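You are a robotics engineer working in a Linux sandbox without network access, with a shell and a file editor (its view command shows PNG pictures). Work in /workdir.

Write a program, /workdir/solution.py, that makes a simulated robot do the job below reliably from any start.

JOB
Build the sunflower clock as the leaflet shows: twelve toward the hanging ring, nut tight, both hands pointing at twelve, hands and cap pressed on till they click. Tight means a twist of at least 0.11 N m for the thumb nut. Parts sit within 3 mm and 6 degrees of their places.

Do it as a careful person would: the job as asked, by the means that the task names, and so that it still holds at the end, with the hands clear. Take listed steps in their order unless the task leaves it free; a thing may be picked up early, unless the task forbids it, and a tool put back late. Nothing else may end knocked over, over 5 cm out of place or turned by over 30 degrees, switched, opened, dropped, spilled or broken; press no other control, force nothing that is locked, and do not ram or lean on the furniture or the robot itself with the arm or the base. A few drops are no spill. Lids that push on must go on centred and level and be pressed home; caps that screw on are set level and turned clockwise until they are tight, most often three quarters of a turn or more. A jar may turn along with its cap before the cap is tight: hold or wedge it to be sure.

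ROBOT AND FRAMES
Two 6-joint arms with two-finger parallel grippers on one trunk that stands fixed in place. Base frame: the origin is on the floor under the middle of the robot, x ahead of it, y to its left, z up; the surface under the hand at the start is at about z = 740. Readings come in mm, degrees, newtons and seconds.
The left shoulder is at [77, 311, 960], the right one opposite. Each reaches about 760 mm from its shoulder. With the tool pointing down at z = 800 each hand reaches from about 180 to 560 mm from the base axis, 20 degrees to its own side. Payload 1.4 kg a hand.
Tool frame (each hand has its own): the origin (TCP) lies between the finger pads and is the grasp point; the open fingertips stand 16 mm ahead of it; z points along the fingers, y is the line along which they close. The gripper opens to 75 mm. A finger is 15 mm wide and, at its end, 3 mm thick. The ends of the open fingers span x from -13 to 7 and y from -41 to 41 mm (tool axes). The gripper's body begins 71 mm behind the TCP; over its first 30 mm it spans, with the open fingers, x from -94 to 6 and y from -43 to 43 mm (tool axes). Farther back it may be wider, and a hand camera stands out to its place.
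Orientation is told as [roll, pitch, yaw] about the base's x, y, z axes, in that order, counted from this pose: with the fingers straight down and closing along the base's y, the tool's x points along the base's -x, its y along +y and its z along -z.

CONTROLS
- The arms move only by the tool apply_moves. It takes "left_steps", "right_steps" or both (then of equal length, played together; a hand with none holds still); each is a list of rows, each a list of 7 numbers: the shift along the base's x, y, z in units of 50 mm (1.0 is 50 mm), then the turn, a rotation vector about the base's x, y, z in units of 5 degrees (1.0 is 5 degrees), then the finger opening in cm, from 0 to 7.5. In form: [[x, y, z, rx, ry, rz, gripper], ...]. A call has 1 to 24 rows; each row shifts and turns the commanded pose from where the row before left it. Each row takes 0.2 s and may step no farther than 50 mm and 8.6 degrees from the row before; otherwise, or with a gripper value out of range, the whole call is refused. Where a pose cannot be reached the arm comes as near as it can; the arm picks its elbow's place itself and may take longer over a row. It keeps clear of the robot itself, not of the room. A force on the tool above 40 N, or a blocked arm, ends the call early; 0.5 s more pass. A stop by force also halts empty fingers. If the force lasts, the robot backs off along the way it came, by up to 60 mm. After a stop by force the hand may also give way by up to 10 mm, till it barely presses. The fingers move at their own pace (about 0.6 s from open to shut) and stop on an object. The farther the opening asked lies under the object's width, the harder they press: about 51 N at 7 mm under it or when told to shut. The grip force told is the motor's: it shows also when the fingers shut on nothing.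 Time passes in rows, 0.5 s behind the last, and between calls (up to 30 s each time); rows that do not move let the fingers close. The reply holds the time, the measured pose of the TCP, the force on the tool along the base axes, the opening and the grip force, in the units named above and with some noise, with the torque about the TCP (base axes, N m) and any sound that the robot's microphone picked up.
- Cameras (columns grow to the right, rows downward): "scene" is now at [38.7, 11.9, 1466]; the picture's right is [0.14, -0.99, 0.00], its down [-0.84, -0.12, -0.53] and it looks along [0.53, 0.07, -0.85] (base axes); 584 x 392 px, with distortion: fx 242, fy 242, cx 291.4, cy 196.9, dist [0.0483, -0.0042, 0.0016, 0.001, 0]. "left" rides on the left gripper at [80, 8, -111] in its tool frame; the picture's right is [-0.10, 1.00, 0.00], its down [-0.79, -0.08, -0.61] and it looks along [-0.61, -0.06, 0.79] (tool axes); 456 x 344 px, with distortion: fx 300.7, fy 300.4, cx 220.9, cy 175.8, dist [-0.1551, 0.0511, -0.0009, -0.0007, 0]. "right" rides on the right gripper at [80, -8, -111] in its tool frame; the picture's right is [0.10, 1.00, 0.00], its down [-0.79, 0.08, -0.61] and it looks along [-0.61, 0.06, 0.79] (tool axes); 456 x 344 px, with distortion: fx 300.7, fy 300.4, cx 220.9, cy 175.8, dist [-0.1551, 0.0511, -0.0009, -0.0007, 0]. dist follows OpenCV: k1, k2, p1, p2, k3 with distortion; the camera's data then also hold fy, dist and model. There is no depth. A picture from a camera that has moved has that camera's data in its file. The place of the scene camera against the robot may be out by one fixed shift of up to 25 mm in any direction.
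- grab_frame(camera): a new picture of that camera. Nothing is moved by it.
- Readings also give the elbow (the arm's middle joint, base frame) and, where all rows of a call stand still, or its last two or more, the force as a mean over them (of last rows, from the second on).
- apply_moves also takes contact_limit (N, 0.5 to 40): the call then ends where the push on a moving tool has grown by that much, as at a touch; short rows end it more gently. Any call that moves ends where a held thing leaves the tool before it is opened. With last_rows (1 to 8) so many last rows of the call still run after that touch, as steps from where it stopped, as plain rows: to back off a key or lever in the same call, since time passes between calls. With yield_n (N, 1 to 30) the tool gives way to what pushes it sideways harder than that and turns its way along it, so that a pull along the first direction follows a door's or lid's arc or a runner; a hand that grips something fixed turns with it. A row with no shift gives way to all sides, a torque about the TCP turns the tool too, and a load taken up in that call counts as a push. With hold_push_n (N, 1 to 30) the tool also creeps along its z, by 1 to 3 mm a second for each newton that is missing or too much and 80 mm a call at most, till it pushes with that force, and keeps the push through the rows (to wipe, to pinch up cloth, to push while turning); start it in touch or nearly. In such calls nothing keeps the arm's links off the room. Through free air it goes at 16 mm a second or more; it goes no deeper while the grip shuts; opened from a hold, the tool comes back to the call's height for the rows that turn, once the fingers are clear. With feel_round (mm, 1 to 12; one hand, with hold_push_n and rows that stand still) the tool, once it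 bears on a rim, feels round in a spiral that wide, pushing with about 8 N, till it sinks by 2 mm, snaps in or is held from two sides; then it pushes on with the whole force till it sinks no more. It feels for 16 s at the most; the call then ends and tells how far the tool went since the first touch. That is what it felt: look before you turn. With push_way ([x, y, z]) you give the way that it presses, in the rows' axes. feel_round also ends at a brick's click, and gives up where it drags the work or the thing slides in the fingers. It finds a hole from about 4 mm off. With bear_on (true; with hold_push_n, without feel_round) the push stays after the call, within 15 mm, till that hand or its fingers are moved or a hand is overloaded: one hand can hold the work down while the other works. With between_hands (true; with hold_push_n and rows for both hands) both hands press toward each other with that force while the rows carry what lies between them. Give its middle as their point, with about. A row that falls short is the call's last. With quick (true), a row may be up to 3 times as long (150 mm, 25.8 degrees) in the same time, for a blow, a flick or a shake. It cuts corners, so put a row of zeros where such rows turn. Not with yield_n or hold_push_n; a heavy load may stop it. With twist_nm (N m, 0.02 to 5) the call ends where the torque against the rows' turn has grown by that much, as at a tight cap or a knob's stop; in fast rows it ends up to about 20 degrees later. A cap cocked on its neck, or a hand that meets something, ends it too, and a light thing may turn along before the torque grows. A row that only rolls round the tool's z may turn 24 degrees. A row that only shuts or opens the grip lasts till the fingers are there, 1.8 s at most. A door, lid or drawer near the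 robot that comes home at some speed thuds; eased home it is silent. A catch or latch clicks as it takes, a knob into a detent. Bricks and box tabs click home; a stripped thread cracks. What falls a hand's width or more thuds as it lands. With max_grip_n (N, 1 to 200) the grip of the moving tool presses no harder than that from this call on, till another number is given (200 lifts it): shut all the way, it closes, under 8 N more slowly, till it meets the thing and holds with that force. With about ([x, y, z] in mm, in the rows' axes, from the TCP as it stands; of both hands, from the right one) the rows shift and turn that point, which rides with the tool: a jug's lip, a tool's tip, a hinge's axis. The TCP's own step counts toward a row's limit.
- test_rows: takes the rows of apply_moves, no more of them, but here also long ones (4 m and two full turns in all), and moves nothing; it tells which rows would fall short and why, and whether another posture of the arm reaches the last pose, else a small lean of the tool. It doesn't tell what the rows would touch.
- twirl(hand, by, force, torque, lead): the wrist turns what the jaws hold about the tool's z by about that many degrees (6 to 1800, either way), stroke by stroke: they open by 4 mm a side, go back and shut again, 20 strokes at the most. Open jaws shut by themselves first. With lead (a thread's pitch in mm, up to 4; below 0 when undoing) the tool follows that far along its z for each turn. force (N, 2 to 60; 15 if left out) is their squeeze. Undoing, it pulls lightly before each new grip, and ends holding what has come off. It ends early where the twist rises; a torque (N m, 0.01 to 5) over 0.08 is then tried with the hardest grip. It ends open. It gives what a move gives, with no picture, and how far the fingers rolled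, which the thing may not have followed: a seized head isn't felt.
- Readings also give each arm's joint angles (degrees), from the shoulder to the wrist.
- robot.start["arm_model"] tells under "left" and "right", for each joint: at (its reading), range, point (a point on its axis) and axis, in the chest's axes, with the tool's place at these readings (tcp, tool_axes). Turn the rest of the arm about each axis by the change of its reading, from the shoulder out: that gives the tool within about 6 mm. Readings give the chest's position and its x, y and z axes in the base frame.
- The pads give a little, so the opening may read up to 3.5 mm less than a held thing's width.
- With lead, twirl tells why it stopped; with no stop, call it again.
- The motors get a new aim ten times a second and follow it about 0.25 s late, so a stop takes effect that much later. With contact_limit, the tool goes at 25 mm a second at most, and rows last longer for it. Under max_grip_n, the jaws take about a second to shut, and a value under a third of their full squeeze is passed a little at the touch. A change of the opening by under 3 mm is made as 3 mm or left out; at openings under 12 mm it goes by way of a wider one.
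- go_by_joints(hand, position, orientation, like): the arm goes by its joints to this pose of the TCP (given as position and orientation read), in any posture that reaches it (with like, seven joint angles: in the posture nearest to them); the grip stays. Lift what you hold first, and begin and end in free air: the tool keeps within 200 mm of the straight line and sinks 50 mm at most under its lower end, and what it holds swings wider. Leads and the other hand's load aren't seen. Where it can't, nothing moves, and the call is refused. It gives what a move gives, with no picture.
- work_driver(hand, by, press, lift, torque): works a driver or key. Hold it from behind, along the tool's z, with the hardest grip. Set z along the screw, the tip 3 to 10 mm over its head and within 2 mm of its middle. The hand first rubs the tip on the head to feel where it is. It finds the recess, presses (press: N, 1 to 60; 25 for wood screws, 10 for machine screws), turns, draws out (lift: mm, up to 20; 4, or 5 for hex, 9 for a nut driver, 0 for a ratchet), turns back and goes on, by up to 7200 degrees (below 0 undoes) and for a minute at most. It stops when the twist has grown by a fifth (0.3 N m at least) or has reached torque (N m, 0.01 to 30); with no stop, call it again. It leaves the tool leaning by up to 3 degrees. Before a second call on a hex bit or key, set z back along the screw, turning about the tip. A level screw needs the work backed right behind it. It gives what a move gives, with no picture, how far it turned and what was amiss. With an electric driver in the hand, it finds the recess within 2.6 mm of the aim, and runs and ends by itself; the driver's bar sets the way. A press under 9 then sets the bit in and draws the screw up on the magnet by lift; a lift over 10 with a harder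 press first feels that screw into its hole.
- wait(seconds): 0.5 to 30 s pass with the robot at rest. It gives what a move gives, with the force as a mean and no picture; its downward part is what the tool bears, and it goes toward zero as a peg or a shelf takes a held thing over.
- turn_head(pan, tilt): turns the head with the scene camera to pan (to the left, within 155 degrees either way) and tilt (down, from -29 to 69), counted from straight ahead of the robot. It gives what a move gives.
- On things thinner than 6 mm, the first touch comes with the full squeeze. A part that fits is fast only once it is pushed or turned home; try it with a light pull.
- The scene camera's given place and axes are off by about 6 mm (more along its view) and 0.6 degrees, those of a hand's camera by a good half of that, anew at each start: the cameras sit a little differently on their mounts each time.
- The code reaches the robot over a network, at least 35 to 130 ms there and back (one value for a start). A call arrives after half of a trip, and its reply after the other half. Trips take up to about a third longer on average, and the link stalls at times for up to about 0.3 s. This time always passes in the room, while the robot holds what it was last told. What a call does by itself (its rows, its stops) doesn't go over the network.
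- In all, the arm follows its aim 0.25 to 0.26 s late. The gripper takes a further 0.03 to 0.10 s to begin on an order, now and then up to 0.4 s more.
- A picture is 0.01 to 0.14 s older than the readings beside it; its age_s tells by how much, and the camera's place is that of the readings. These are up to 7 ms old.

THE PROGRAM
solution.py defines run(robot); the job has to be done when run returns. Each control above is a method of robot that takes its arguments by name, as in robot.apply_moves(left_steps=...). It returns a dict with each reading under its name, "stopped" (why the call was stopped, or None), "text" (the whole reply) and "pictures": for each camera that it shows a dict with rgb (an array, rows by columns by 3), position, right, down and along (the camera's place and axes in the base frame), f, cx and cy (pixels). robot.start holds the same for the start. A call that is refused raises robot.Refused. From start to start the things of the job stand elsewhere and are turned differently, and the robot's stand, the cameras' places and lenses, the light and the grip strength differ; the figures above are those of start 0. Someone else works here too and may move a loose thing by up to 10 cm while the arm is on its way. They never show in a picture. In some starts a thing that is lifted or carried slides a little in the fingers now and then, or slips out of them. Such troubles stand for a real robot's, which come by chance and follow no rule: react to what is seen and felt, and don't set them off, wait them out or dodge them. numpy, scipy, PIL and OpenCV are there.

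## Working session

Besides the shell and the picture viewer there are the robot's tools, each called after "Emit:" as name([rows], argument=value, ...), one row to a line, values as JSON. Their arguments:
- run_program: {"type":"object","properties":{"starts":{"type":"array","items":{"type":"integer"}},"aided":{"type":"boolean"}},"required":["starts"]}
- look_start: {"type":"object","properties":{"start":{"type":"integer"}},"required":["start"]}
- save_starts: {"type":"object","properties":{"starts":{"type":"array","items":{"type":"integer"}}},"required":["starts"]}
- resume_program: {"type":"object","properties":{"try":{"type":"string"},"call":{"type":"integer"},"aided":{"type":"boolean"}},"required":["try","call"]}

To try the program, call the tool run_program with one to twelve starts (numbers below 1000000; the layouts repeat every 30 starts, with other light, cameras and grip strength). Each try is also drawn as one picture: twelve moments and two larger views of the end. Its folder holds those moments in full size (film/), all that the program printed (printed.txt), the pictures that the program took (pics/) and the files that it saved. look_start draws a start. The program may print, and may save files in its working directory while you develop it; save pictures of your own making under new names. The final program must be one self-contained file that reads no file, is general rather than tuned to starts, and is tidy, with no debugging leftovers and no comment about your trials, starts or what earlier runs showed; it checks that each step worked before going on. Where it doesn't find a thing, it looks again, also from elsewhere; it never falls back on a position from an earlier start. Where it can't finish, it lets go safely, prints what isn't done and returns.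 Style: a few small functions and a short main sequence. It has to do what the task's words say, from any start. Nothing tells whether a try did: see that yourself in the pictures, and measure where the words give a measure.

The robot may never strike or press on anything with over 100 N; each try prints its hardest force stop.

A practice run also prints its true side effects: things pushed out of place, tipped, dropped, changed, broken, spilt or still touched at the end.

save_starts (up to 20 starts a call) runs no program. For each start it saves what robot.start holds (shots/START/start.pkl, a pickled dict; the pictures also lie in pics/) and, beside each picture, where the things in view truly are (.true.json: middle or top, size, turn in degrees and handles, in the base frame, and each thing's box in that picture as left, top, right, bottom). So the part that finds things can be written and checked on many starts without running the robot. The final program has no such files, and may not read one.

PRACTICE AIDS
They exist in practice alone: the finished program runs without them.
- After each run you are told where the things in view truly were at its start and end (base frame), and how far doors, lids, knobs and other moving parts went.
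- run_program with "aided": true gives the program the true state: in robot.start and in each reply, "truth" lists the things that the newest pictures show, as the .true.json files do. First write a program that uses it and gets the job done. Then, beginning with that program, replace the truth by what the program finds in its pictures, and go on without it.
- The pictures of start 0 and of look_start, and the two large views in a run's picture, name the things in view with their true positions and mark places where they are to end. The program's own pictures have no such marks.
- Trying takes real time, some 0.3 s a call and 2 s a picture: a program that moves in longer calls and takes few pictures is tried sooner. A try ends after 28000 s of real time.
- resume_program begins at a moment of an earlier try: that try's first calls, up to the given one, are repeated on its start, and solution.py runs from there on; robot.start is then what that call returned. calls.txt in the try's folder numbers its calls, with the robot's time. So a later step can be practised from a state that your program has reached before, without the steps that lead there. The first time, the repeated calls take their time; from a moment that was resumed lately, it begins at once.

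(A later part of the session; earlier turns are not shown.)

```bash
cd /workdir && ls . dev src && wc -l src/* && cat dev/build.py
```

```text
.:
dev
pics
runs
shots
solution.py
src
start0

dev:
an1.py
build.py
cal1.py
cal2.py
cal3.py
cal4.py
cal5.py
clockcal.pkl
crop.py
dq.py
drags.py
drift.py
e1.py
e10.py
e11.py
e12.py
e13.py
e2.py
e3.py
e4.py
e5.py
e6.py
e7.py
e8.py
e9.py
ed.py
em.py
facecal.pkl
fit0.py
fits.py
hi.sh
kin.py
kin0.py
lib.py
mock.py
mont.py
push_sim.py
say.sh
shim.py
st.py
starterr.pkl
t1.py
t2.py
traces.py
truecam.py
ts.py
ts2.py
tsurvey.py
util.py

src:
a_geometry.py
b_shapes.py
c_vision.py
d_arm.py
e_bench.py
f_steps.py
  136 src/a_geometry.py
  116 src/b_shapes.py
  270 src/c_vision.py
  193 src/d_arm.py
  388 src/e_bench.py
  339 src/f_steps.py
 1442 total
"""build.py lib|dev|final|<name> [try call]   (resume from the last mark at that call)"""
import sys,glob,pickle,base64,zlib
mode=sys.argv[1]
src=''.join(open(f).read() for f in sorted(glob.glob('/workdir/src/*.py')))
shim=open('/workdir/dev/shim.py').read()
open('/workdir/dev/lib.py','w').write(src+shim)
if mode=='lib': sys.exit()
if mode!='final':
    src+='\n'+shim
    if mode!='dev': src+='\n'+open(f'/workdir/dev/{mode}.py').read()
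    src+='\n'+open('/workdir/dev/traces.py').read()
    if len(sys.argv)>2:
        d=(glob.glob(f'/workdir/runs/{sys.argv[2]}') or glob.glob(f'/workdir/runs/{sys.argv[2]}*'))[0]
        marks=[m for m in pickle.load(open(d+'/log.pkl','rb'))['marks'] if m[0]==int(sys.argv[3])]
        print('resume',d,[m[1] for m in marks])
        src+=f"\nRESUME = zlib.decompress(base64.b64decode({base64.b64encode(zlib.compress(marks[-1][2]))!r}))\n"
open('/workdir/solution.py','w').write(src)
compile(src,'solution.py','exec')
```

```bash
cd /workdir && cat src/e_bench.py
```

```text
# ---------------------------------------------------------------- knowing where things are

LOOSE = FACE, PETAL, HOUR, MINUTE, CAP, NUT
ASKEW = 40, 40, 30, 8, 8, 10  # how far a thing may seem out of place before an arm's errors are known


class Thing:
    def __init__(self, part, pose):
        self.part, self.pose = part, pose


class Relief:
    """The heights of what stands on the table, each widened a little, or much."""

    def __init__(self, things):
        heights = np.full((900, 500), TABLE, np.float32)
        solids = [carry(pose, points) for shape, pose in things for _, points in shape.solids]
        for points in sorted(solids, key=lambda points: points[:, 2].max()):
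            cv2.fillConvexPoly(heights, cv2.convexHull(np.int32(points[:, :2] / 2 + (0.5, 450.5))), points[:, 2].max())
        self.maps = {wide: cv2.dilate(heights, np.ones((wide + 1,) * 2)) for wide in (2, 12)}

    def under(self, points, wide=2):
        x, y = np.clip(points[:, :2] / 2 + (0.5, 450.5), 0, (499, 899)).astype(int).T
        return self.maps[wide][y, x]

    def resting(self, part, pose):
        """The height at which a part would lie at a place, and how far its pose may differ from that."""
        rim = carry(pose, part.shape.marks[::4, :3])
        heights = self.under(np.vstack([rim + shift for shift in box((-4, 4), (-4, 4), [0])]))
        low, high = np.percentile(np.where(heights > CRUISE, TABLE, heights), (0, 95))
        if part is BACK:
            return STAR, (5, 5, 2, 0.5, 0.5, 10)
        return (low + high) / 2, (5, 5, 3, 0.7, 0.7, 10) if high - low < 1 else (5, 5, 5, 8, 8, 10)


class Bench:
    """The arms, and what is known of the things on the table."""

    def __init__(self, robot):
        self.robot, self.arms = robot, [Arm(robot, side) for side in SIDES]
        self.tray, self.clock = None, Thing(BACK, None)
        self.loose, self.mounted = [], []  # mounted things have their poses in the clock's axes
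        self.gone = []  # things that were not where they seemed to be
        self.scene_shift, self.state = np.zeros(3), None
        self.doubt = np.diag(np.square([0.4, 0.7, 0.7, 4, 2.5, 2.5, 3, 3, 4] * 2 + [30] * 3))  # see learn_errors

    def things(self, but=None):
        """The (shape, pose) pairs of the parts."""
        held = {arm.held: arm.pose @ arm.hold for arm in self.arms if arm.held}
        parts = [(thing, held.get(thing, thing.pose)) for thing in (self.clock, *self.loose)]
        parts += [(thing, self.clock.pose @ thing.pose) for thing in self.mounted]
        return [(thing.part.shape, pose) for thing, pose in parts if thing is not but]

    def relief(self, but=None):
        return Relief([(TRAY, self.tray), (ROUND_TRAY, self.tray), (STAND, np.eye(4)), *self.things(but)])

    def missing(self, part):
        return (8 if part is PETAL else 1) - sum(thing.part.name == part.name for thing in self.loose + self.mounted)

    def find(self, part):
        """The loose things of a kind."""
        for _ in range(2):
            if found := [thing for thing in self.loose if thing.part.name == part.name]:
                return found
            self.gather()
        raise Missed(f"the {part.name} was not found")

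    def is_on(self, part):
        return sum(thing.part is part for thing in self.mounted) == (8 if part is PETAL else 1)

    @property
    def work_spot(self):
        """A place on the board that both hands reach well."""
        return np.array([self.tray[0, 3] - 108, 10, STAR])

    def nearest_arm(self, thing):
        return min(self.arms, key=lambda arm: norm(thing.pose[:3, 3] - shoulder(arm.side)))

    def use(self, arm):
        for other in self.arms:
            if other is not arm:
                other.park()

    def spot_clock(self, view, middle, half, step, slack):
        """Searches a picture for the clock, by its face once that is on, else by its hub."""
        part, seat = (FACE, FACE_SEAT) if self.is_on(FACE) else (BACK, np.eye(4))
        height = STAR + seat[2, 3]
        found = spot(view, part, np.r_[middle[:2], height], half, step, 1, lambda _: (height, slack))
        if not found:
            raise Missed("the clock was not seen")
        return found[0].pose @ inv(seat), found[0].score

    def overview(self):
        """A picture of the whole table, and the middle and half the size of what is to be searched in it."""
        self.use(None)
        picture = self.robot.grab_frame(camera="scene")["pictures"]["scene"]
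        view = View(picture, white_balance(picture), frame(self.scene_shift) @ camera_pose(picture))
        _, guess = next(search(view, TRAY, "grey", range(-12, 13, 3), np.array([550, 50, BOARD]), (330, 700), 8))
        tray, share = fit([view], TRAY, guess, (40, 40, 15, 0.2, 0.2, 1), (20, 12, 8, 5, 3, 2, 2))
        if share < 0.35:
            raise Missed("the board was not seen")
        self.tray = level(tray, BOARD)
        view.pose = self.tray @ inv(tray) @ view.pose
        return view, carry(self.tray, (-90, 0, 0)), (295, 510), 2.5

    def clock_from_above(self):
        view, *field = self.overview()
        clock, score = self.spot_clock(view, *field, (5, 5, 2, 0.1, 0.1, 10))
        if score < 0.3:
            raise Missed("the clock was not seen")
        return clock if self.is_on(FACE) else toward_ring(view, clock)

    def survey(self, view, *field):
        """Searches a picture for the parts whose places aren't known."""
        own = view.things
        for part in filter(self.missing, LOOSE):
            view.things = [*own, (ROUND_TRAY, self.tray), *self.things()]
            for seen in spot(view, part, *field, self.missing(part) + 2, functools.partial(self.relief().resting, part)):
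                known = [thing.pose for thing in self.gone + self.loose if thing.part.name == part.name]
                if seen.score > 0.4 and self.missing(part) and all(apart(seen.pose, pose) > 20 for pose in known):
                    self.loose.append(Thing(seen.part, seen.pose))

    def gather(self):
        """Looks for missing parts with the head, and then with the hands from all round."""
        self.survey(*self.overview())
        for arm, swing in itertools.product(self.arms, (-40, -5, 25)):
            if any(map(self.missing, LOOSE)):
                base = frame(shoulder(arm.side), swing * SIDES[arm.side])
                self.use(arm)
                arm.travel(base @ frame((300, 0, 0), pitch=0) @ FLIP)
                self.survey(arm.look(), carry(base, (400, 0, BOARD - base[2, 3])), (260, 260), 1.5)
        self.gone = []

    def calibrate(self):
        """Finds the arms' errors from views of the clock, and then the scene camera's."""
        self.robot.turn_head(pan=5, tilt=58)
        self.clock.pose = self.clock_from_above()
        for arm in self.arms:
            arm.find_fingers()
            self.use(arm)
            for back, height, turn, pitch in ((260, 990, 0, -15), (150, 930, 40, -14), (90, 890, 0, -20),
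                                              (150, 900, -40, -26)):
                place = self.clock.pose[:3, 3]
                arm.travel(frame((*place[:2], height), bearing(place - shoulder(arm.side)) + turn)
                           @ frame((-back, 0, 0), pitch=pitch) @ FLIP)
                self.sight_clock(arm, ASKEW)
                self.learn_errors(arm, moved=False)
        self.scene_shift[:2] += (self.clock.pose - self.clock_from_above())[:2, 3]
        self.clock.pose = self.clock_from_above()
        self.gather()

    def sight_clock(self, arm, slack=(10, 10, 5, 0.7, 0.7, 10)):
        """Looks where the clock is, and searches round that place if it isn't there."""
        view, last = arm.look(), self.clock.pose
        own = view.things

        def match(guess):
            self.clock.pose = guess
            view.things = own + self.things(but=self.clock)
            return fit([view], BACK_SHAPE, guess, slack)

        pose, share = match(last)
        if share < 0.65:
            view.things = own
            found = self.spot_clock(view, last[:3, 3], (250, 250), 2, slack)[0]
            if not self.is_on(FACE):
                found = found @ frame(yaw=45 * round(wrap(heading(last) - heading(found)) / 45))
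            guesses = [found] + [swung(last, view.eye, found[:3, 3]) @ frame(yaw=yaw) for yaw in (0, -10, 10)]
            pose, share = max([(pose, share), *map(match, guesses[:4 if slack is ASKEW else 1])], key=second)
        self.clock.pose = pose if share > 0.5 else last
        if share <= 0.5:
            raise Missed("the clock is not where it was")

    def read_dial(self, arm):
        """The heading of the twelve. The star looks the same every 45 degrees, so the numerals settle the clock's."""
        face, match = toward_twelve(arm.look(self.things()[1:]), self.clock.pose @ FACE_SEAT)
        if match < 0.3:
            raise Missed("the numerals were not seen")
        self.clock.pose = self.clock.pose @ frame(yaw=45 * round(wrap(heading(face) - heading(self.clock.pose)) / 45))
        return wrap(heading(face) - heading(self.clock.pose))

    def learn_errors(self, arm, moved=True):
        """The clock, as just seen, lies level at a known height; a Kalman filter draws the arms' errors from that."""
        seen, own = inv(arm.pose) @ self.clock.pose, np.arange(9) + 9 * self.arms.index(arm)

        def miss(x):
            return gap(frame((x[18], x[19], STAR), x[20]), arm.pose_at(arm.joints, x[own]) @ seen)

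        if self.state is None or moved:
            self.state = np.r_[self.arms[0].errors, self.arms[1].errors, self.clock.pose[:2, 3],
                               heading(self.clock.pose)]
        slopes = rates(miss, self.state)
        for moved in (moved, True):
            doubt = self.doubt + np.diag(np.square([0.05] * 18 + [50.0 * moved] * 3))
            weights = inv(slopes @ doubt @ slopes.T + np.diag(np.square([1.5] * 3 + [0.3] * 3)))
            if miss(self.state) @ weights @ miss(self.state) < 40:
                break
        gain, before = doubt @ slopes.T @ weights, self.state
        for _ in range(3):
            self.state = before - gain @ (miss(self.state) - slopes @ (self.state - before))
        self.doubt = doubt - gain @ slopes @ doubt
        self.arms[0].errors, self.arms[1].errors = self.state[:9], self.state[9:18]
        self.clock.pose = arm.pose @ seen

    def sight_hold(self, arm, slack=(1, 0.5, 1, 0.5, 1, 1)):
        """Looks how the held part sits in the hand, where it may slide and turn between the pads."""
        pose, share = fit_round(arm.look(self.things(but=arm.held)), arm.held.part.shape, arm.pose @ arm.hold, slack,
                                inv(arm.hold) @ frame(TIP - (0, 0, 5)))
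        if share < 0.22:
            raise Missed(f"the {arm.held.part.name} is not in the hand")
        arm.hold = inv(arm.pose) @ pose

    def sight(self, arm, thing):
        """Makes sure of a thing's pose from close by."""
        if thing is self.clock:
            return self.sight_clock(arm)
        pose, share = fit_round(arm.look(self.things(but=thing)), thing.part.shape, thing.pose, (4, 4, 2, 0.7, 0.7, 3))
        if share < 0.5:
            raise Missed(f"the {thing.part.name} is not where it was")
        thing.pose = pose

    def locate(self, arm, thing):
        """Looks closely for a thing round its last place."""
        if thing is self.clock:
            self.sight_clock(arm)
            return self.learn_errors(arm)
        view, part = arm.look(self.things(but=thing)), thing.part if thing.part.upright else CAP
        resting = functools.partial(self.relief(but=thing).resting, part)
        found = spot(view, part, thing.pose[:3, 3], (130, 130), 1.5, 3, resting)
        found.append(closer_look(view, part, thing.pose, resting(thing.pose)[1], (12, 8, 5, 3, 2)))
        seen = max(found, key=lambda seen: seen.score - apart(seen.pose, thing.pose) / 300)
        if seen.score < 0.5:
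            self.loose.remove(thing)
            self.gone.append(thing)
            raise Missed(f"the {thing.part.name} is not where it was")
        thing.pose, thing.part = seen.pose, seen.part


# ---------------------------------------------------------------- choosing grips

ROOM = 7  # between an open finger and the part
PITCHES = (-10, 3, -22, -33, -40, 16, 28, 37)
BODY = np.vstack([box(range(-94, 11, 20), range(-48, 49, 16), [-68]), box((58, 80, 102), (-30, -10, 10, 30), (-89, -133)),
                  box((-85, -5), (-40, 40), (-160, -240))])
Plan = namedtuple("Plan", "arm tool target kind")


def grip(part, turn, pitch):
    """The tool's pose in a part's axes, with the fingertips' lowest edge at the part's hold."""
    return frame(part.hold + np.array([0, 0, abs(pitch) * 0.07]), turn, pitch) @ FLIP @ frame(-TIP)


def strain(relief, arm, tool, opening, rise=0):
    """How awkward a tool pose is; infinite if it, or a rise above it, is out of reach or something is in the way."""
    top = raised(tool, rise)
    if norm(tool[:3, 3] - shoulder(arm.side)) > 790 or (margin := joint_margin(q := joints_for(arm.side, top))) < 0:
        return np.inf
    if (margin := min(margin, joint_margin(arm.joints_at(top)))) < 0:
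        return np.inf
    tips, body = carry(tool, fingers(opening).marks[::5, :3]), carry(tool, BODY)
    sunk = (relief.under(tips) - tips[:, 2]).max()
    if sunk > 6 or (relief.under(body, 12) - body[:, 2]).max() > -6:
        return np.inf
    return 10 / (margin + 3) + max(sunk, 0) / 3 + abs(tilt(tool @ FLIP) - 10) / 15 + abs(q[5]) / 300


def holds(relief, part, poses, ways, rise=0):
    """For each (arm, turn, pitch) that can hold a part at one of some poses: the least strain, and that pose."""
    best = {}
    for way in ways:
        tool = grip(part, *way[1:])
        costs = [strain(relief, way[0], pose @ tool, part.width + 2 * ROOM, rise) for pose in poses]
        if min(costs, default=np.inf) < np.inf:
            best[way] = min(costs), poses[np.argmin(costs)]
    return best


def alike(part, pose):
    """The poses of a part that can't be told from one pose."""
    return [pose @ frame(yaw=yaw) for yaw in (ALL_ROUND if len(part.turns) == 1 else [0])]


def spare_places(bench, relief, thing):
    """Free, flat places for a thing, clear of the clock's way to the work spot; the nearest come first."""
    radius = thing.part.shape.radius
    way = np.linspace(bench.clock.pose[:2, 3], bench.work_spot[:2], 8)
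    disc = lathe(*[(r, 0) for r in np.linspace(3, max(radius + 6, 35), 6)], sides=30)
    places = []
    for place in box(range(250, 600, 15), bench.tray[1, 3] + np.arange(-450, 451, 15), [0]):
        heights = relief.under(place + disc)
        if np.ptp(heights) < 1 and heights[0] < BOARD + 1 and norm(way - place[:2], axis=1).min() > 155 + radius:
            places.append(place + (0, 0, heights[0]))

    def awkward(place):
        return norm(place - thing.pose[:3, 3]) / 3 + max(60, min(abs(norm(place - shoulder(s)) - 480) for s in SIDES))

    chosen = []
    for place in sorted(places, key=awkward):
        if all(norm(place - other) > 50 for other in chosen):
            chosen.append(place)
    return chosen


def plan(bench, thing, goal, aside=False):
    """How to take a thing to its goal, or else to a place from which it can be taken there. None if out of reach."""
    part, relief = thing.part, bench.relief(but=thing)
    ways = list(itertools.product(bench.arms, part.turns, PITCHES if part.upright else (-34, -22, 45)))
    takes = holds(relief, part, alike(part, thing.pose), ways)
    if part.upright:
        ways = [(arm, turn, pitch) for arm, turn, pitch in ways
                if (part is not PETAL or turn == 180) and (part.width > 30 or part is BACK or pitch >= -22)]
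        sets = holds(relief, part, alike(part, goal), ways, part.entries[0][0] + 5)
    else:
        place = spare_places(bench, relief, thing)[0] + (0, 0, 8)
        sets = holds(relief, part, [frame(place, yaw, -75) @ frame((0, 0, -7)) for yaw in ALL_ROUND], ways)

    def best(first, then):
        return min(((way, first[way][0] + then[way][0]) for way in first if way in then), key=second, default=(None, 50))

    way, target = best(takes, sets)[0], None
    if way and not aside:
        target = sets[way][1]
    elif takes and part is not BACK:
        least = np.inf
        for rank, place in enumerate(spare_places(bench, relief, thing)):
            for yaw in range(0, 360, 30) if len(part.turns) > 1 else [0]:
                there = holds(relief, part, alike(part, frame(place, yaw)), {**takes, **sets})
                (one, cost), more = best(takes, there), best(there, sets)[1]
                if one and cost + more + rank / 8 < least:
                    way, target, least = one, there[one][1], cost + more + rank / 8
            if least < 3 + rank:
                break
    if target is not None:
        thing.pose = takes[way][1]
        kind = "set" if apart(target, goal) < 1 else "move"
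        return Plan(way[0], thing.pose @ grip(part, *way[1:]), target, kind)


def lanes(bench, thing):
    """The best few ways to shove a thing: a frame on the ground with x along the way, how far, and what it gains."""
    part, relief = thing.part, bench.relief(but=thing)
    rim = carry(thing.pose, part.shape.marks[::3, :3])
    floor = BOARD if relief.under(rim).max() > TABLE else TABLE
    ways = list(itertools.product(bench.arms, part.turns[:2], (-10, -30, 20)))

    def awkward(shift):
        pose = frame(shift) @ thing.pose
        far = min(norm((pose[:3, 3] - shoulder(side))[:2]) for side in SIDES) - 470
        edge = relief.under(pose[:3, 3] + lathe((25, 0), sides=8)).min() < floor
        return (max(far, 290 - pose[0, 3], 0) + 25 * (not holds(relief, part, alike(part, pose), ways)) + 60 * edge
                + 20 * (relief.under(rim + shift, 12).max() > floor))

    found = []
    for yaw in range(0, 360, 20):
        lane, cost = frame((*thing.pose[:2, 3], floor), yaw), 0
        costs = []
        for length in range(20, 180, 20):
            cost += 1 + 4 * max(relief.under(rim + length * lane[:3, 0]).max() - floor, 0)
            costs.append((length, cost + awkward(length * lane[:3, 0]) + 100 * (length < 40)))
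        found.append((lane, *min(costs, key=second)))
    return sorted(found, key=itemgetter(2))


def plan_drag(bench, thing):
    """How to shove a thing that can't be gripped to a better place, with the shut fingers' tips behind it."""
    arm, relief, around = bench.nearest_arm(thing), bench.relief(), bench.relief(but=thing)

    def poke(relief, point, turn):
        tools = [frame(point, bearing(point - shoulder(arm.side)), pitch) @ frame(yaw=turn) @ FLIP @ frame(-TIP)
                 for pitch in (37, 25, 0, -15, -25, -33, -40, -46, -51, -55)]
        return min(((tool, strain(relief, arm, tool, 0)) for tool in tools), key=second)

    best, least = None, np.inf
    for lane, length, cost in lanes(bench, thing):
        rim = carry(inv(lane) @ thing.pose, thing.part.shape.marks[:, :3])
        for aside, room, turn in itertools.product((0, 8, -8, 16, -16, 26, -26, 36, -36), (20, 12, 6), (0, 90, -90)):
            behind, own = rim[abs(rim[:, 1] - aside) < 4, 0], cost / 15 + (aside / 9) ** 2 - room / 8
            if len(behind) and own < least:
                start, first = poke(relief, carry(lane, (behind.min() - room, aside, 0)), turn)
                if own + first < least:
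                    end, then = poke(around, carry(lane, (behind.min() + length, aside, 0)), turn)
                    if own + first + then / 4 < least:
                        best, least = Plan(arm, start, end, "drag"), own + first + then / 4
    if best is None:
        raise Missed(f"the {thing.part.name} is out of reach")
    return best
```

```bash
cd /workdir && cat src/f_steps.py
```

```text
# ---------------------------------------------------------------- handling

HOVER, TRIES, TIGHT = 60, 5, 0.14
PECKS = [(0, 0), (0, 0), (1, 0), (-1, 0), (0, 1), (0, -1), (1.5, 1.5), (-1.5, -1.5), (1.5, -1.5), (-1.5, 1.5)]


def close_in(bench, thing, choose):
    """Hovers over a thing and looks at it closely, till the plan chosen for it stays the same."""
    step = choose()
    for _ in range(4):
        bench.use(step.arm)
        step.arm.opening = 75
        step.arm.travel(frame((thing.pose - step.tool)[:3, 3] * (1, 1, 0) + (0, 0, 15)) @ step.tool @ frame((0, 0, -HOVER)))
        bench.locate(step.arm, thing)
        last, step = step, choose()
        if step.arm is last.arm and abs(gap(last.tool, step.tool)).max() < 40:
            return step
    raise Missed(f"no grip on the {thing.part.name} was found")


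def pick(bench, thing, arm, tool):
    """Grips a thing, with the fingertips down on what it lies on."""
    part, hold = thing.part, inv(thing.pose) @ tool
    arm.opening = part.width + 2 * ROOM
    arm.slide(raised(tool, 22))
    bench.sight(arm, thing)
    place = carry(thing.pose @ hold, TIP)
    arm.settle(TIP, place + (0, 0, 4))
    arm.edge(TIP, (place - carry(arm.pose, TIP)) * (0, 0, 1) - (0, 0, 0 if part is BACK else 4))
    if (carry(arm.pose, TIP) - place)[2] > 4:
        raise Missed(f"the fingers did not get down beside the {part.name}")
    arm.set_opening(0)
    if abs(arm.width + 1 - part.width) > 4:
        raise Missed(f"the {part.name} was not caught")
    arm.held, arm.hold = thing, inv(arm.pose) @ thing.pose


def let_go(arm, rise=30):
    if arm.held:
        arm.held.pose, arm.held = arm.pose @ arm.hold, None
    arm.set_opening(min(arm.width + 2 * ROOM, 75))
    arm.slide(raised(arm.pose, rise))


def lift(bench, thing, arm, tool):
    pick(bench, thing, arm, tool)
    tips = carry(arm.pose, box((-2, 6), [0], [16]))
    guess = arm.pose @ arm.hold
    guess[2, 3] = tips[:, 2].min() - thing.part.hold[2]
    arm.hold = inv(arm.pose) @ guess
    bench.sight_hold(arm, (3, 3, 0.5, 0.5, 1, 10))
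    arm.slide(raised(arm.pose, 15))


def set_down(arm, pose):
    tool = pose @ inv(arm.hold)
    arm.travel(raised(tool, 12))
    arm.slide(raised(tool, -6), 8, learn=False)
    let_go(arm)


def drag(thing, arm, start, end):
    """Shoves a thing along with the shut fingers, whose tips bear lightly on the ground."""
    arm.opening = 0
    arm.slide(raised(start, 25))
    arm.slide(raised(start, -6), 8, learn=False)
    arm.follow(arm.line(raised(start, -12), raised(end, -12), 10), learn=False)
    arm.slide(raised(arm.pose, 30))
    thing.pose = frame(0.7 * (end - start)[:3, 3] * (1, 1, 0)) @ level(thing.pose, carry(end, TIP)[2])


def fetch(bench, thing, goal, aside=False):
    """Takes a thing into a hand that can bring it to its goal, or else only moves it out of the way."""
    for _ in range(7):
        step = close_in(bench, thing, lambda: plan(bench, thing, goal, aside) or plan_drag(bench, thing))
        if step.kind == "drag":
            drag(thing, *step[:3])
            continue
        lift(bench, thing, step.arm, step.tool)
        if step.kind == "set":
            return step.arm, inv(goal) @ step.target
        set_down(step.arm, step.target)
        thing.pose = level(thing.pose, thing.pose[2, 3])
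        if aside:
            return None
    raise Missed(f"the {thing.part.name} can't be brought to its place")


def shift_clock(bench, goal):
    """Slides the clock back over the board by its boss."""
    step = close_in(bench, bench.clock, lambda: plan(bench, bench.clock, goal))
    pick(bench, bench.clock, step.arm, step.tool)
    aim = end = goal @ inv(step.arm.hold)
    for _ in range(3):
        step.arm.slide(aim, 15, learn=False)
        if apart(step.arm.pose, end) < 6:
            break
        aim = frame((end - step.arm.pose)[:3, 3] * (1, 1, 0)) @ aim
    step.arm.push(0)
    let_go(step.arm, HOVER)
    bench.sight_clock(step.arm)


def lower(bench, arm, seat, point, entry, tolerance):
    """Lowers the held part by eye, in small steps, and tells whether it got in at a height over its seat."""
    waits = 6
    while True:
        bench.sight_clock(arm)
        goal, pose = bench.clock.pose @ seat, arm.pose @ arm.hold
        shift, turn = carry(goal, point) - carry(pose, point), wrap(heading(goal) - heading(pose))
        clear, turn = -shift[2] - entry, turn * (abs(turn) > 0.8 and len(arm.held.part.turns) > 1)
        if clear < -2.5 or arm.bears:
            return clear < -2.5
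        drop = np.clip(clear * 0.6, 2, 10)
        if clear < 2.5 and waits and (norm(shift[:2]) > tolerance or turn):
            waits, drop = waits - 1, 0
        arm.edge(carry(arm.hold, point), np.r_[shift[:2], -drop], turn)


def over(bench, arm, seat, height):
    """The tool's pose with the held part at a height over its seat."""
    entry = arm.held.part.entries[-1][0]
    return arm.above(raised(bench.clock.pose @ seat, entry) @ inv(arm.hold), height - entry, arm.hold[:3, 3])


def approach(bench, arm, seat, aside=0):
    """Brings the held part over its seat, or beside it, and looks at both."""
    arm.travel(over(bench, arm, seat, arm.held.part.entries[0][0] + 22) @ frame((0, aside, 0)))
    bench.sight_hold(arm)
    bench.locate(arm, bench.clock)
    arm.slide(over(bench, arm, seat, arm.held.part.entries[0][0] + (22 if aside else 12)))


def insert(bench, arm, seat, entries, point=ORIGIN):
    """Threads a point of the held part through some entries."""
    for entry, tolerance in entries:
        for peck in PECKS:
            if lower(bench, arm, seat @ frame((*peck, 0)), point, entry, tolerance):
                break
            arm.slide(over(bench, arm, seat, entry + 5))
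        else:
            raise Missed(f"the {arm.held.part.name} did not go in")


def rest_on(bench, arm, seat):
    arm.slide(raised(arm.pose, (over(bench, arm, seat, -3) - arm.pose)[2, 3]), 6, learn=False)


def misfit(bench, arm, thing, seat):
    """How far a part on the clock is from its seat, in mm and in degrees."""
    goal = bench.clock.pose @ seat
    pose, share = fit_round(arm.look(bench.things(but=thing)), thing.part.shape, goal, (5, 5, 2, 3, 3, 5))
    if share < 0.4:
        raise Missed(f"the {thing.part.name} is not seen on the clock")
    if thing.part is FACE:
        pose = toward_twelve(arm.look(bench.things(but=thing)), pose)[0]
    return pose, norm(gap(goal, pose)[:3]), norm(gap(goal, pose)[3:])


def mount(bench, arm, seat, check=True):
    """Lets go of the held part, and makes sure that it sits on its seat."""
    thing = arm.held
    let_go(arm, 45)
    bench.sight_clock(arm)
    if check:
        thing.pose, shift, turn = misfit(bench, arm, thing, seat)
        if shift > 2.7 or turn > 4.5:
            raise Missed(f"the {thing.part.name} does not sit right")
    bench.loose.remove(thing)
    thing.pose = seat
    bench.mounted.append(thing)


def stroke(bench, arm, start, end, height):
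    """Turns the hand round the clock's axis; a turn of 0 faces away from the shoulder."""
    middle = carry(bench.clock.pose, (0, 0, height))
    turns = np.linspace(start, end, int(abs(end - start) / 8.1) + 2)[1:] + bearing(middle - shoulder(arm.side))
    arm.follow([arm.joints_at(frame(middle, turn) @ grip(NUT, 0, -10)) for turn in turns], learn=False)


def free_hand(bench, arm):
    """Puts back what a hand holds, and forgets the place of what it has lost."""
    thing = arm.held
    if thing in bench.loose and arm.width > thing.part.width - 5:
        arm.slide(raised(arm.pose, max(CRUISE - arm.pose[2, 3], 5)), 10)
        set_down(arm, thing.pose)
    elif thing in bench.loose:
        bench.loose.remove(thing)
    let_go(arm, np.clip(CRUISE - arm.pose[2, 3], 5, 45))


def attempt(bench, step, *details):
    """Tries a step till it works, and clears up after each miss."""
    for tries in range(TRIES):
        try:
            if tries:
                for arm in bench.arms:
                    free_hand(bench, arm)
                if bench.clock.pose is not None and any(map(bench.missing, LOOSE)):
                    bench.gather()
            return step(bench, *details)
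        except Missed as trouble:
            print(f"Missed: {trouble}.")
    raise Missed(f"gave up after {TRIES} tries")


# ---------------------------------------------------------------- the steps

def free_slot(bench, petal, clock):
    """The free slot that suits the hand nearest to a petal, and how far it is turned from facing that hand."""
    side = bench.nearest_arm(petal).side
    facing = bearing(shoulder(side) - clock[:3, 3])
    slots = [(slot, wrap(heading(clock @ slot) - facing)) for slot in SLOTS
             if all(thing.pose is not slot for thing in bench.mounted)]
    return min(slots, key=lambda one: SIDES[side] * one[1] if abs(one[1]) < 85 else 100 + abs(one[1]))


def centre_clock(bench):
    """Brings the clock back to where both hands reach it."""
    goal = frame(bench.work_spot, heading(bench.clock.pose))
    way = np.linspace(bench.clock.pose[:2, 3], goal[:2, 3], 6)
    if apart(bench.clock.pose, goal) < 15:
        return
    for thing in bench.loose:
        distances = norm(carry(thing.pose, thing.part.shape.points)[:, None, :2] - way, axis=2).min(0)
        room = 150 if thing.pose[0, 3] > 280 else 250  # near the stand, the hand has to lean toward the clock
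        if distances[-1] < room or distances.min() < 100:
            place = goal @ free_slot(bench, thing, goal)[0] if thing.part is PETAL else raised(goal, 10)
            fetch(bench, thing, place, aside=True)
    shift_clock(bench, goal)


def set_petal(bench):
    def rank(thing):
        distance = apart(thing.pose, bench.clock.pose)
        side = bench.nearest_arm(thing).side
        return distance > 150, side == "left", apart(thing.pose, frame(shoulder(side)))

    petal = min(bench.find(PETAL), key=rank)
    slot, turn = free_slot(bench, petal, bench.clock.pose)
    if abs(turn) > 85:
        shift_clock(bench, frame(bench.work_spot, heading(bench.clock.pose) - np.clip(turn, -110, 110)))
        slot, turn = free_slot(bench, petal, bench.clock.pose)
    arm, _ = fetch(bench, petal, bench.clock.pose @ slot)
    approach(bench, arm, slot)
    insert(bench, arm, slot, PETAL.entries, np.array([-37.0, 0, 0]))
    rest_on(bench, arm, slot)
    mount(bench, arm, slot)


def set_face(bench):
    centre_clock(bench)
    arm, _ = fetch(bench, bench.find(FACE)[0], bench.clock.pose @ FACE_SEAT)
    approach(bench, arm, FACE_SEAT, 130 * SIDES[arm.side])
    for height in (62, 45, 25):  # the face hides the clock till it is well down
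        arm.settle(arm.hold[:3, 3], carry(bench.clock.pose @ FACE_SEAT, (0, 0, height)), 1.5)
    insert(bench, arm, FACE_SEAT, FACE.entries[1:])
    rest_on(bench, arm, FACE_SEAT)
    mount(bench, arm, FACE_SEAT)


def set_nut(bench):
    arm, turn = fetch(bench, bench.find(NUT)[0], bench.clock.pose @ NUT_SEAT)
    seat = NUT_SEAT @ turn
    approach(bench, arm, seat)
    insert(bench, arm, seat, NUT.entries[:1])
    lower(bench, arm, seat, ORIGIN, *NUT.entries[1])
    mount(bench, arm, NUT_SEAT, check=False)


def tighten_nut(bench):
    """Turns the nut clockwise, stroke by stroke, till the twist stays well over that of the empty hand."""
    arm, height, idle, twists = bench.nearest_arm(bench.clock), NUT_SEAT[2, 3] + 2, [], [0]
    middle = carry(bench.clock.pose, (0, 0, height))
    start = frame(middle, bearing(middle - shoulder(arm.side)) - 90) @ grip(NUT, 0, -10)
    bench.use(arm)
    arm.opening = 46
    arm.travel(raised(start, 50))
    bench.locate(arm, bench.clock)
    arm.slide(raised(start, 8), 10)
    for _ in range(22):
        stroke(bench, arm, -90, 100, height + 4)
        idle.append(-arm.twist)
        arm.renew_aim()
        bench.sight_clock(arm)
        arm.settle(TIP, carry(bench.clock.pose, (0, 0, height)), 2)
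        arm.set_opening(22)
        for turn in range(100, -90, -32):
            stroke(bench, arm, turn, turn - 32, height - 5)
            twists.append(arm.twist - np.median(idle))
            if min(twists[-2:]) > TIGHT:
                return let_go(arm, 45)
        arm.set_opening(46)
    raise Missed("the nut did not get tight")


def press_on(bench, part):
    """Sets a hand or the cap on the pin, and presses it till it clicks."""
    seat = {HOUR.name: HOUR_SEAT, MINUTE.name: MINUTE_SEAT, CAP.name: CAP_SEAT}[part.name]
    arm, turn = fetch(bench, bench.find(part)[0], bench.clock.pose @ seat)
    seat = seat @ turn
    approach(bench, arm, seat)
    bench.read_dial(arm)
    arm.clicked = False
    insert(bench, arm, seat, part.entries[:1])
    for entry in part.entries[1:]:
        lower(bench, arm, seat, ORIGIN, *entry)
    for force in (4, 8, 12, 16, 20, 24):
        if not arm.clicked:
            arm.push(force)
    if not arm.clicked:
        arm.press(30)
    arm.push(0)
    if not arm.clicked:
        raise Missed(f"the {part.name} did not click")
    mount(bench, arm, seat, check=False)


def run(robot):
    bench = Bench(robot)
    try:
        attempt(bench, Bench.calibrate)
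        attempt(bench, centre_clock)
        for part, step in ((PETAL, set_petal), (FACE, set_face), (NUT, set_nut)):
            while not bench.is_on(part):
                attempt(bench, step)
        if not bench.is_on(HOUR):
            attempt(bench, tighten_nut)
        for part in (HOUR, MINUTE, CAP):
            if not bench.is_on(part):
                attempt(bench, press_on, part)
    except Missed as trouble:
        print(f"Not done: {trouble}.")
    for arm in bench.arms:
        with contextlib.suppress(Missed):
            free_hand(bench, arm)
            arm.park()
```

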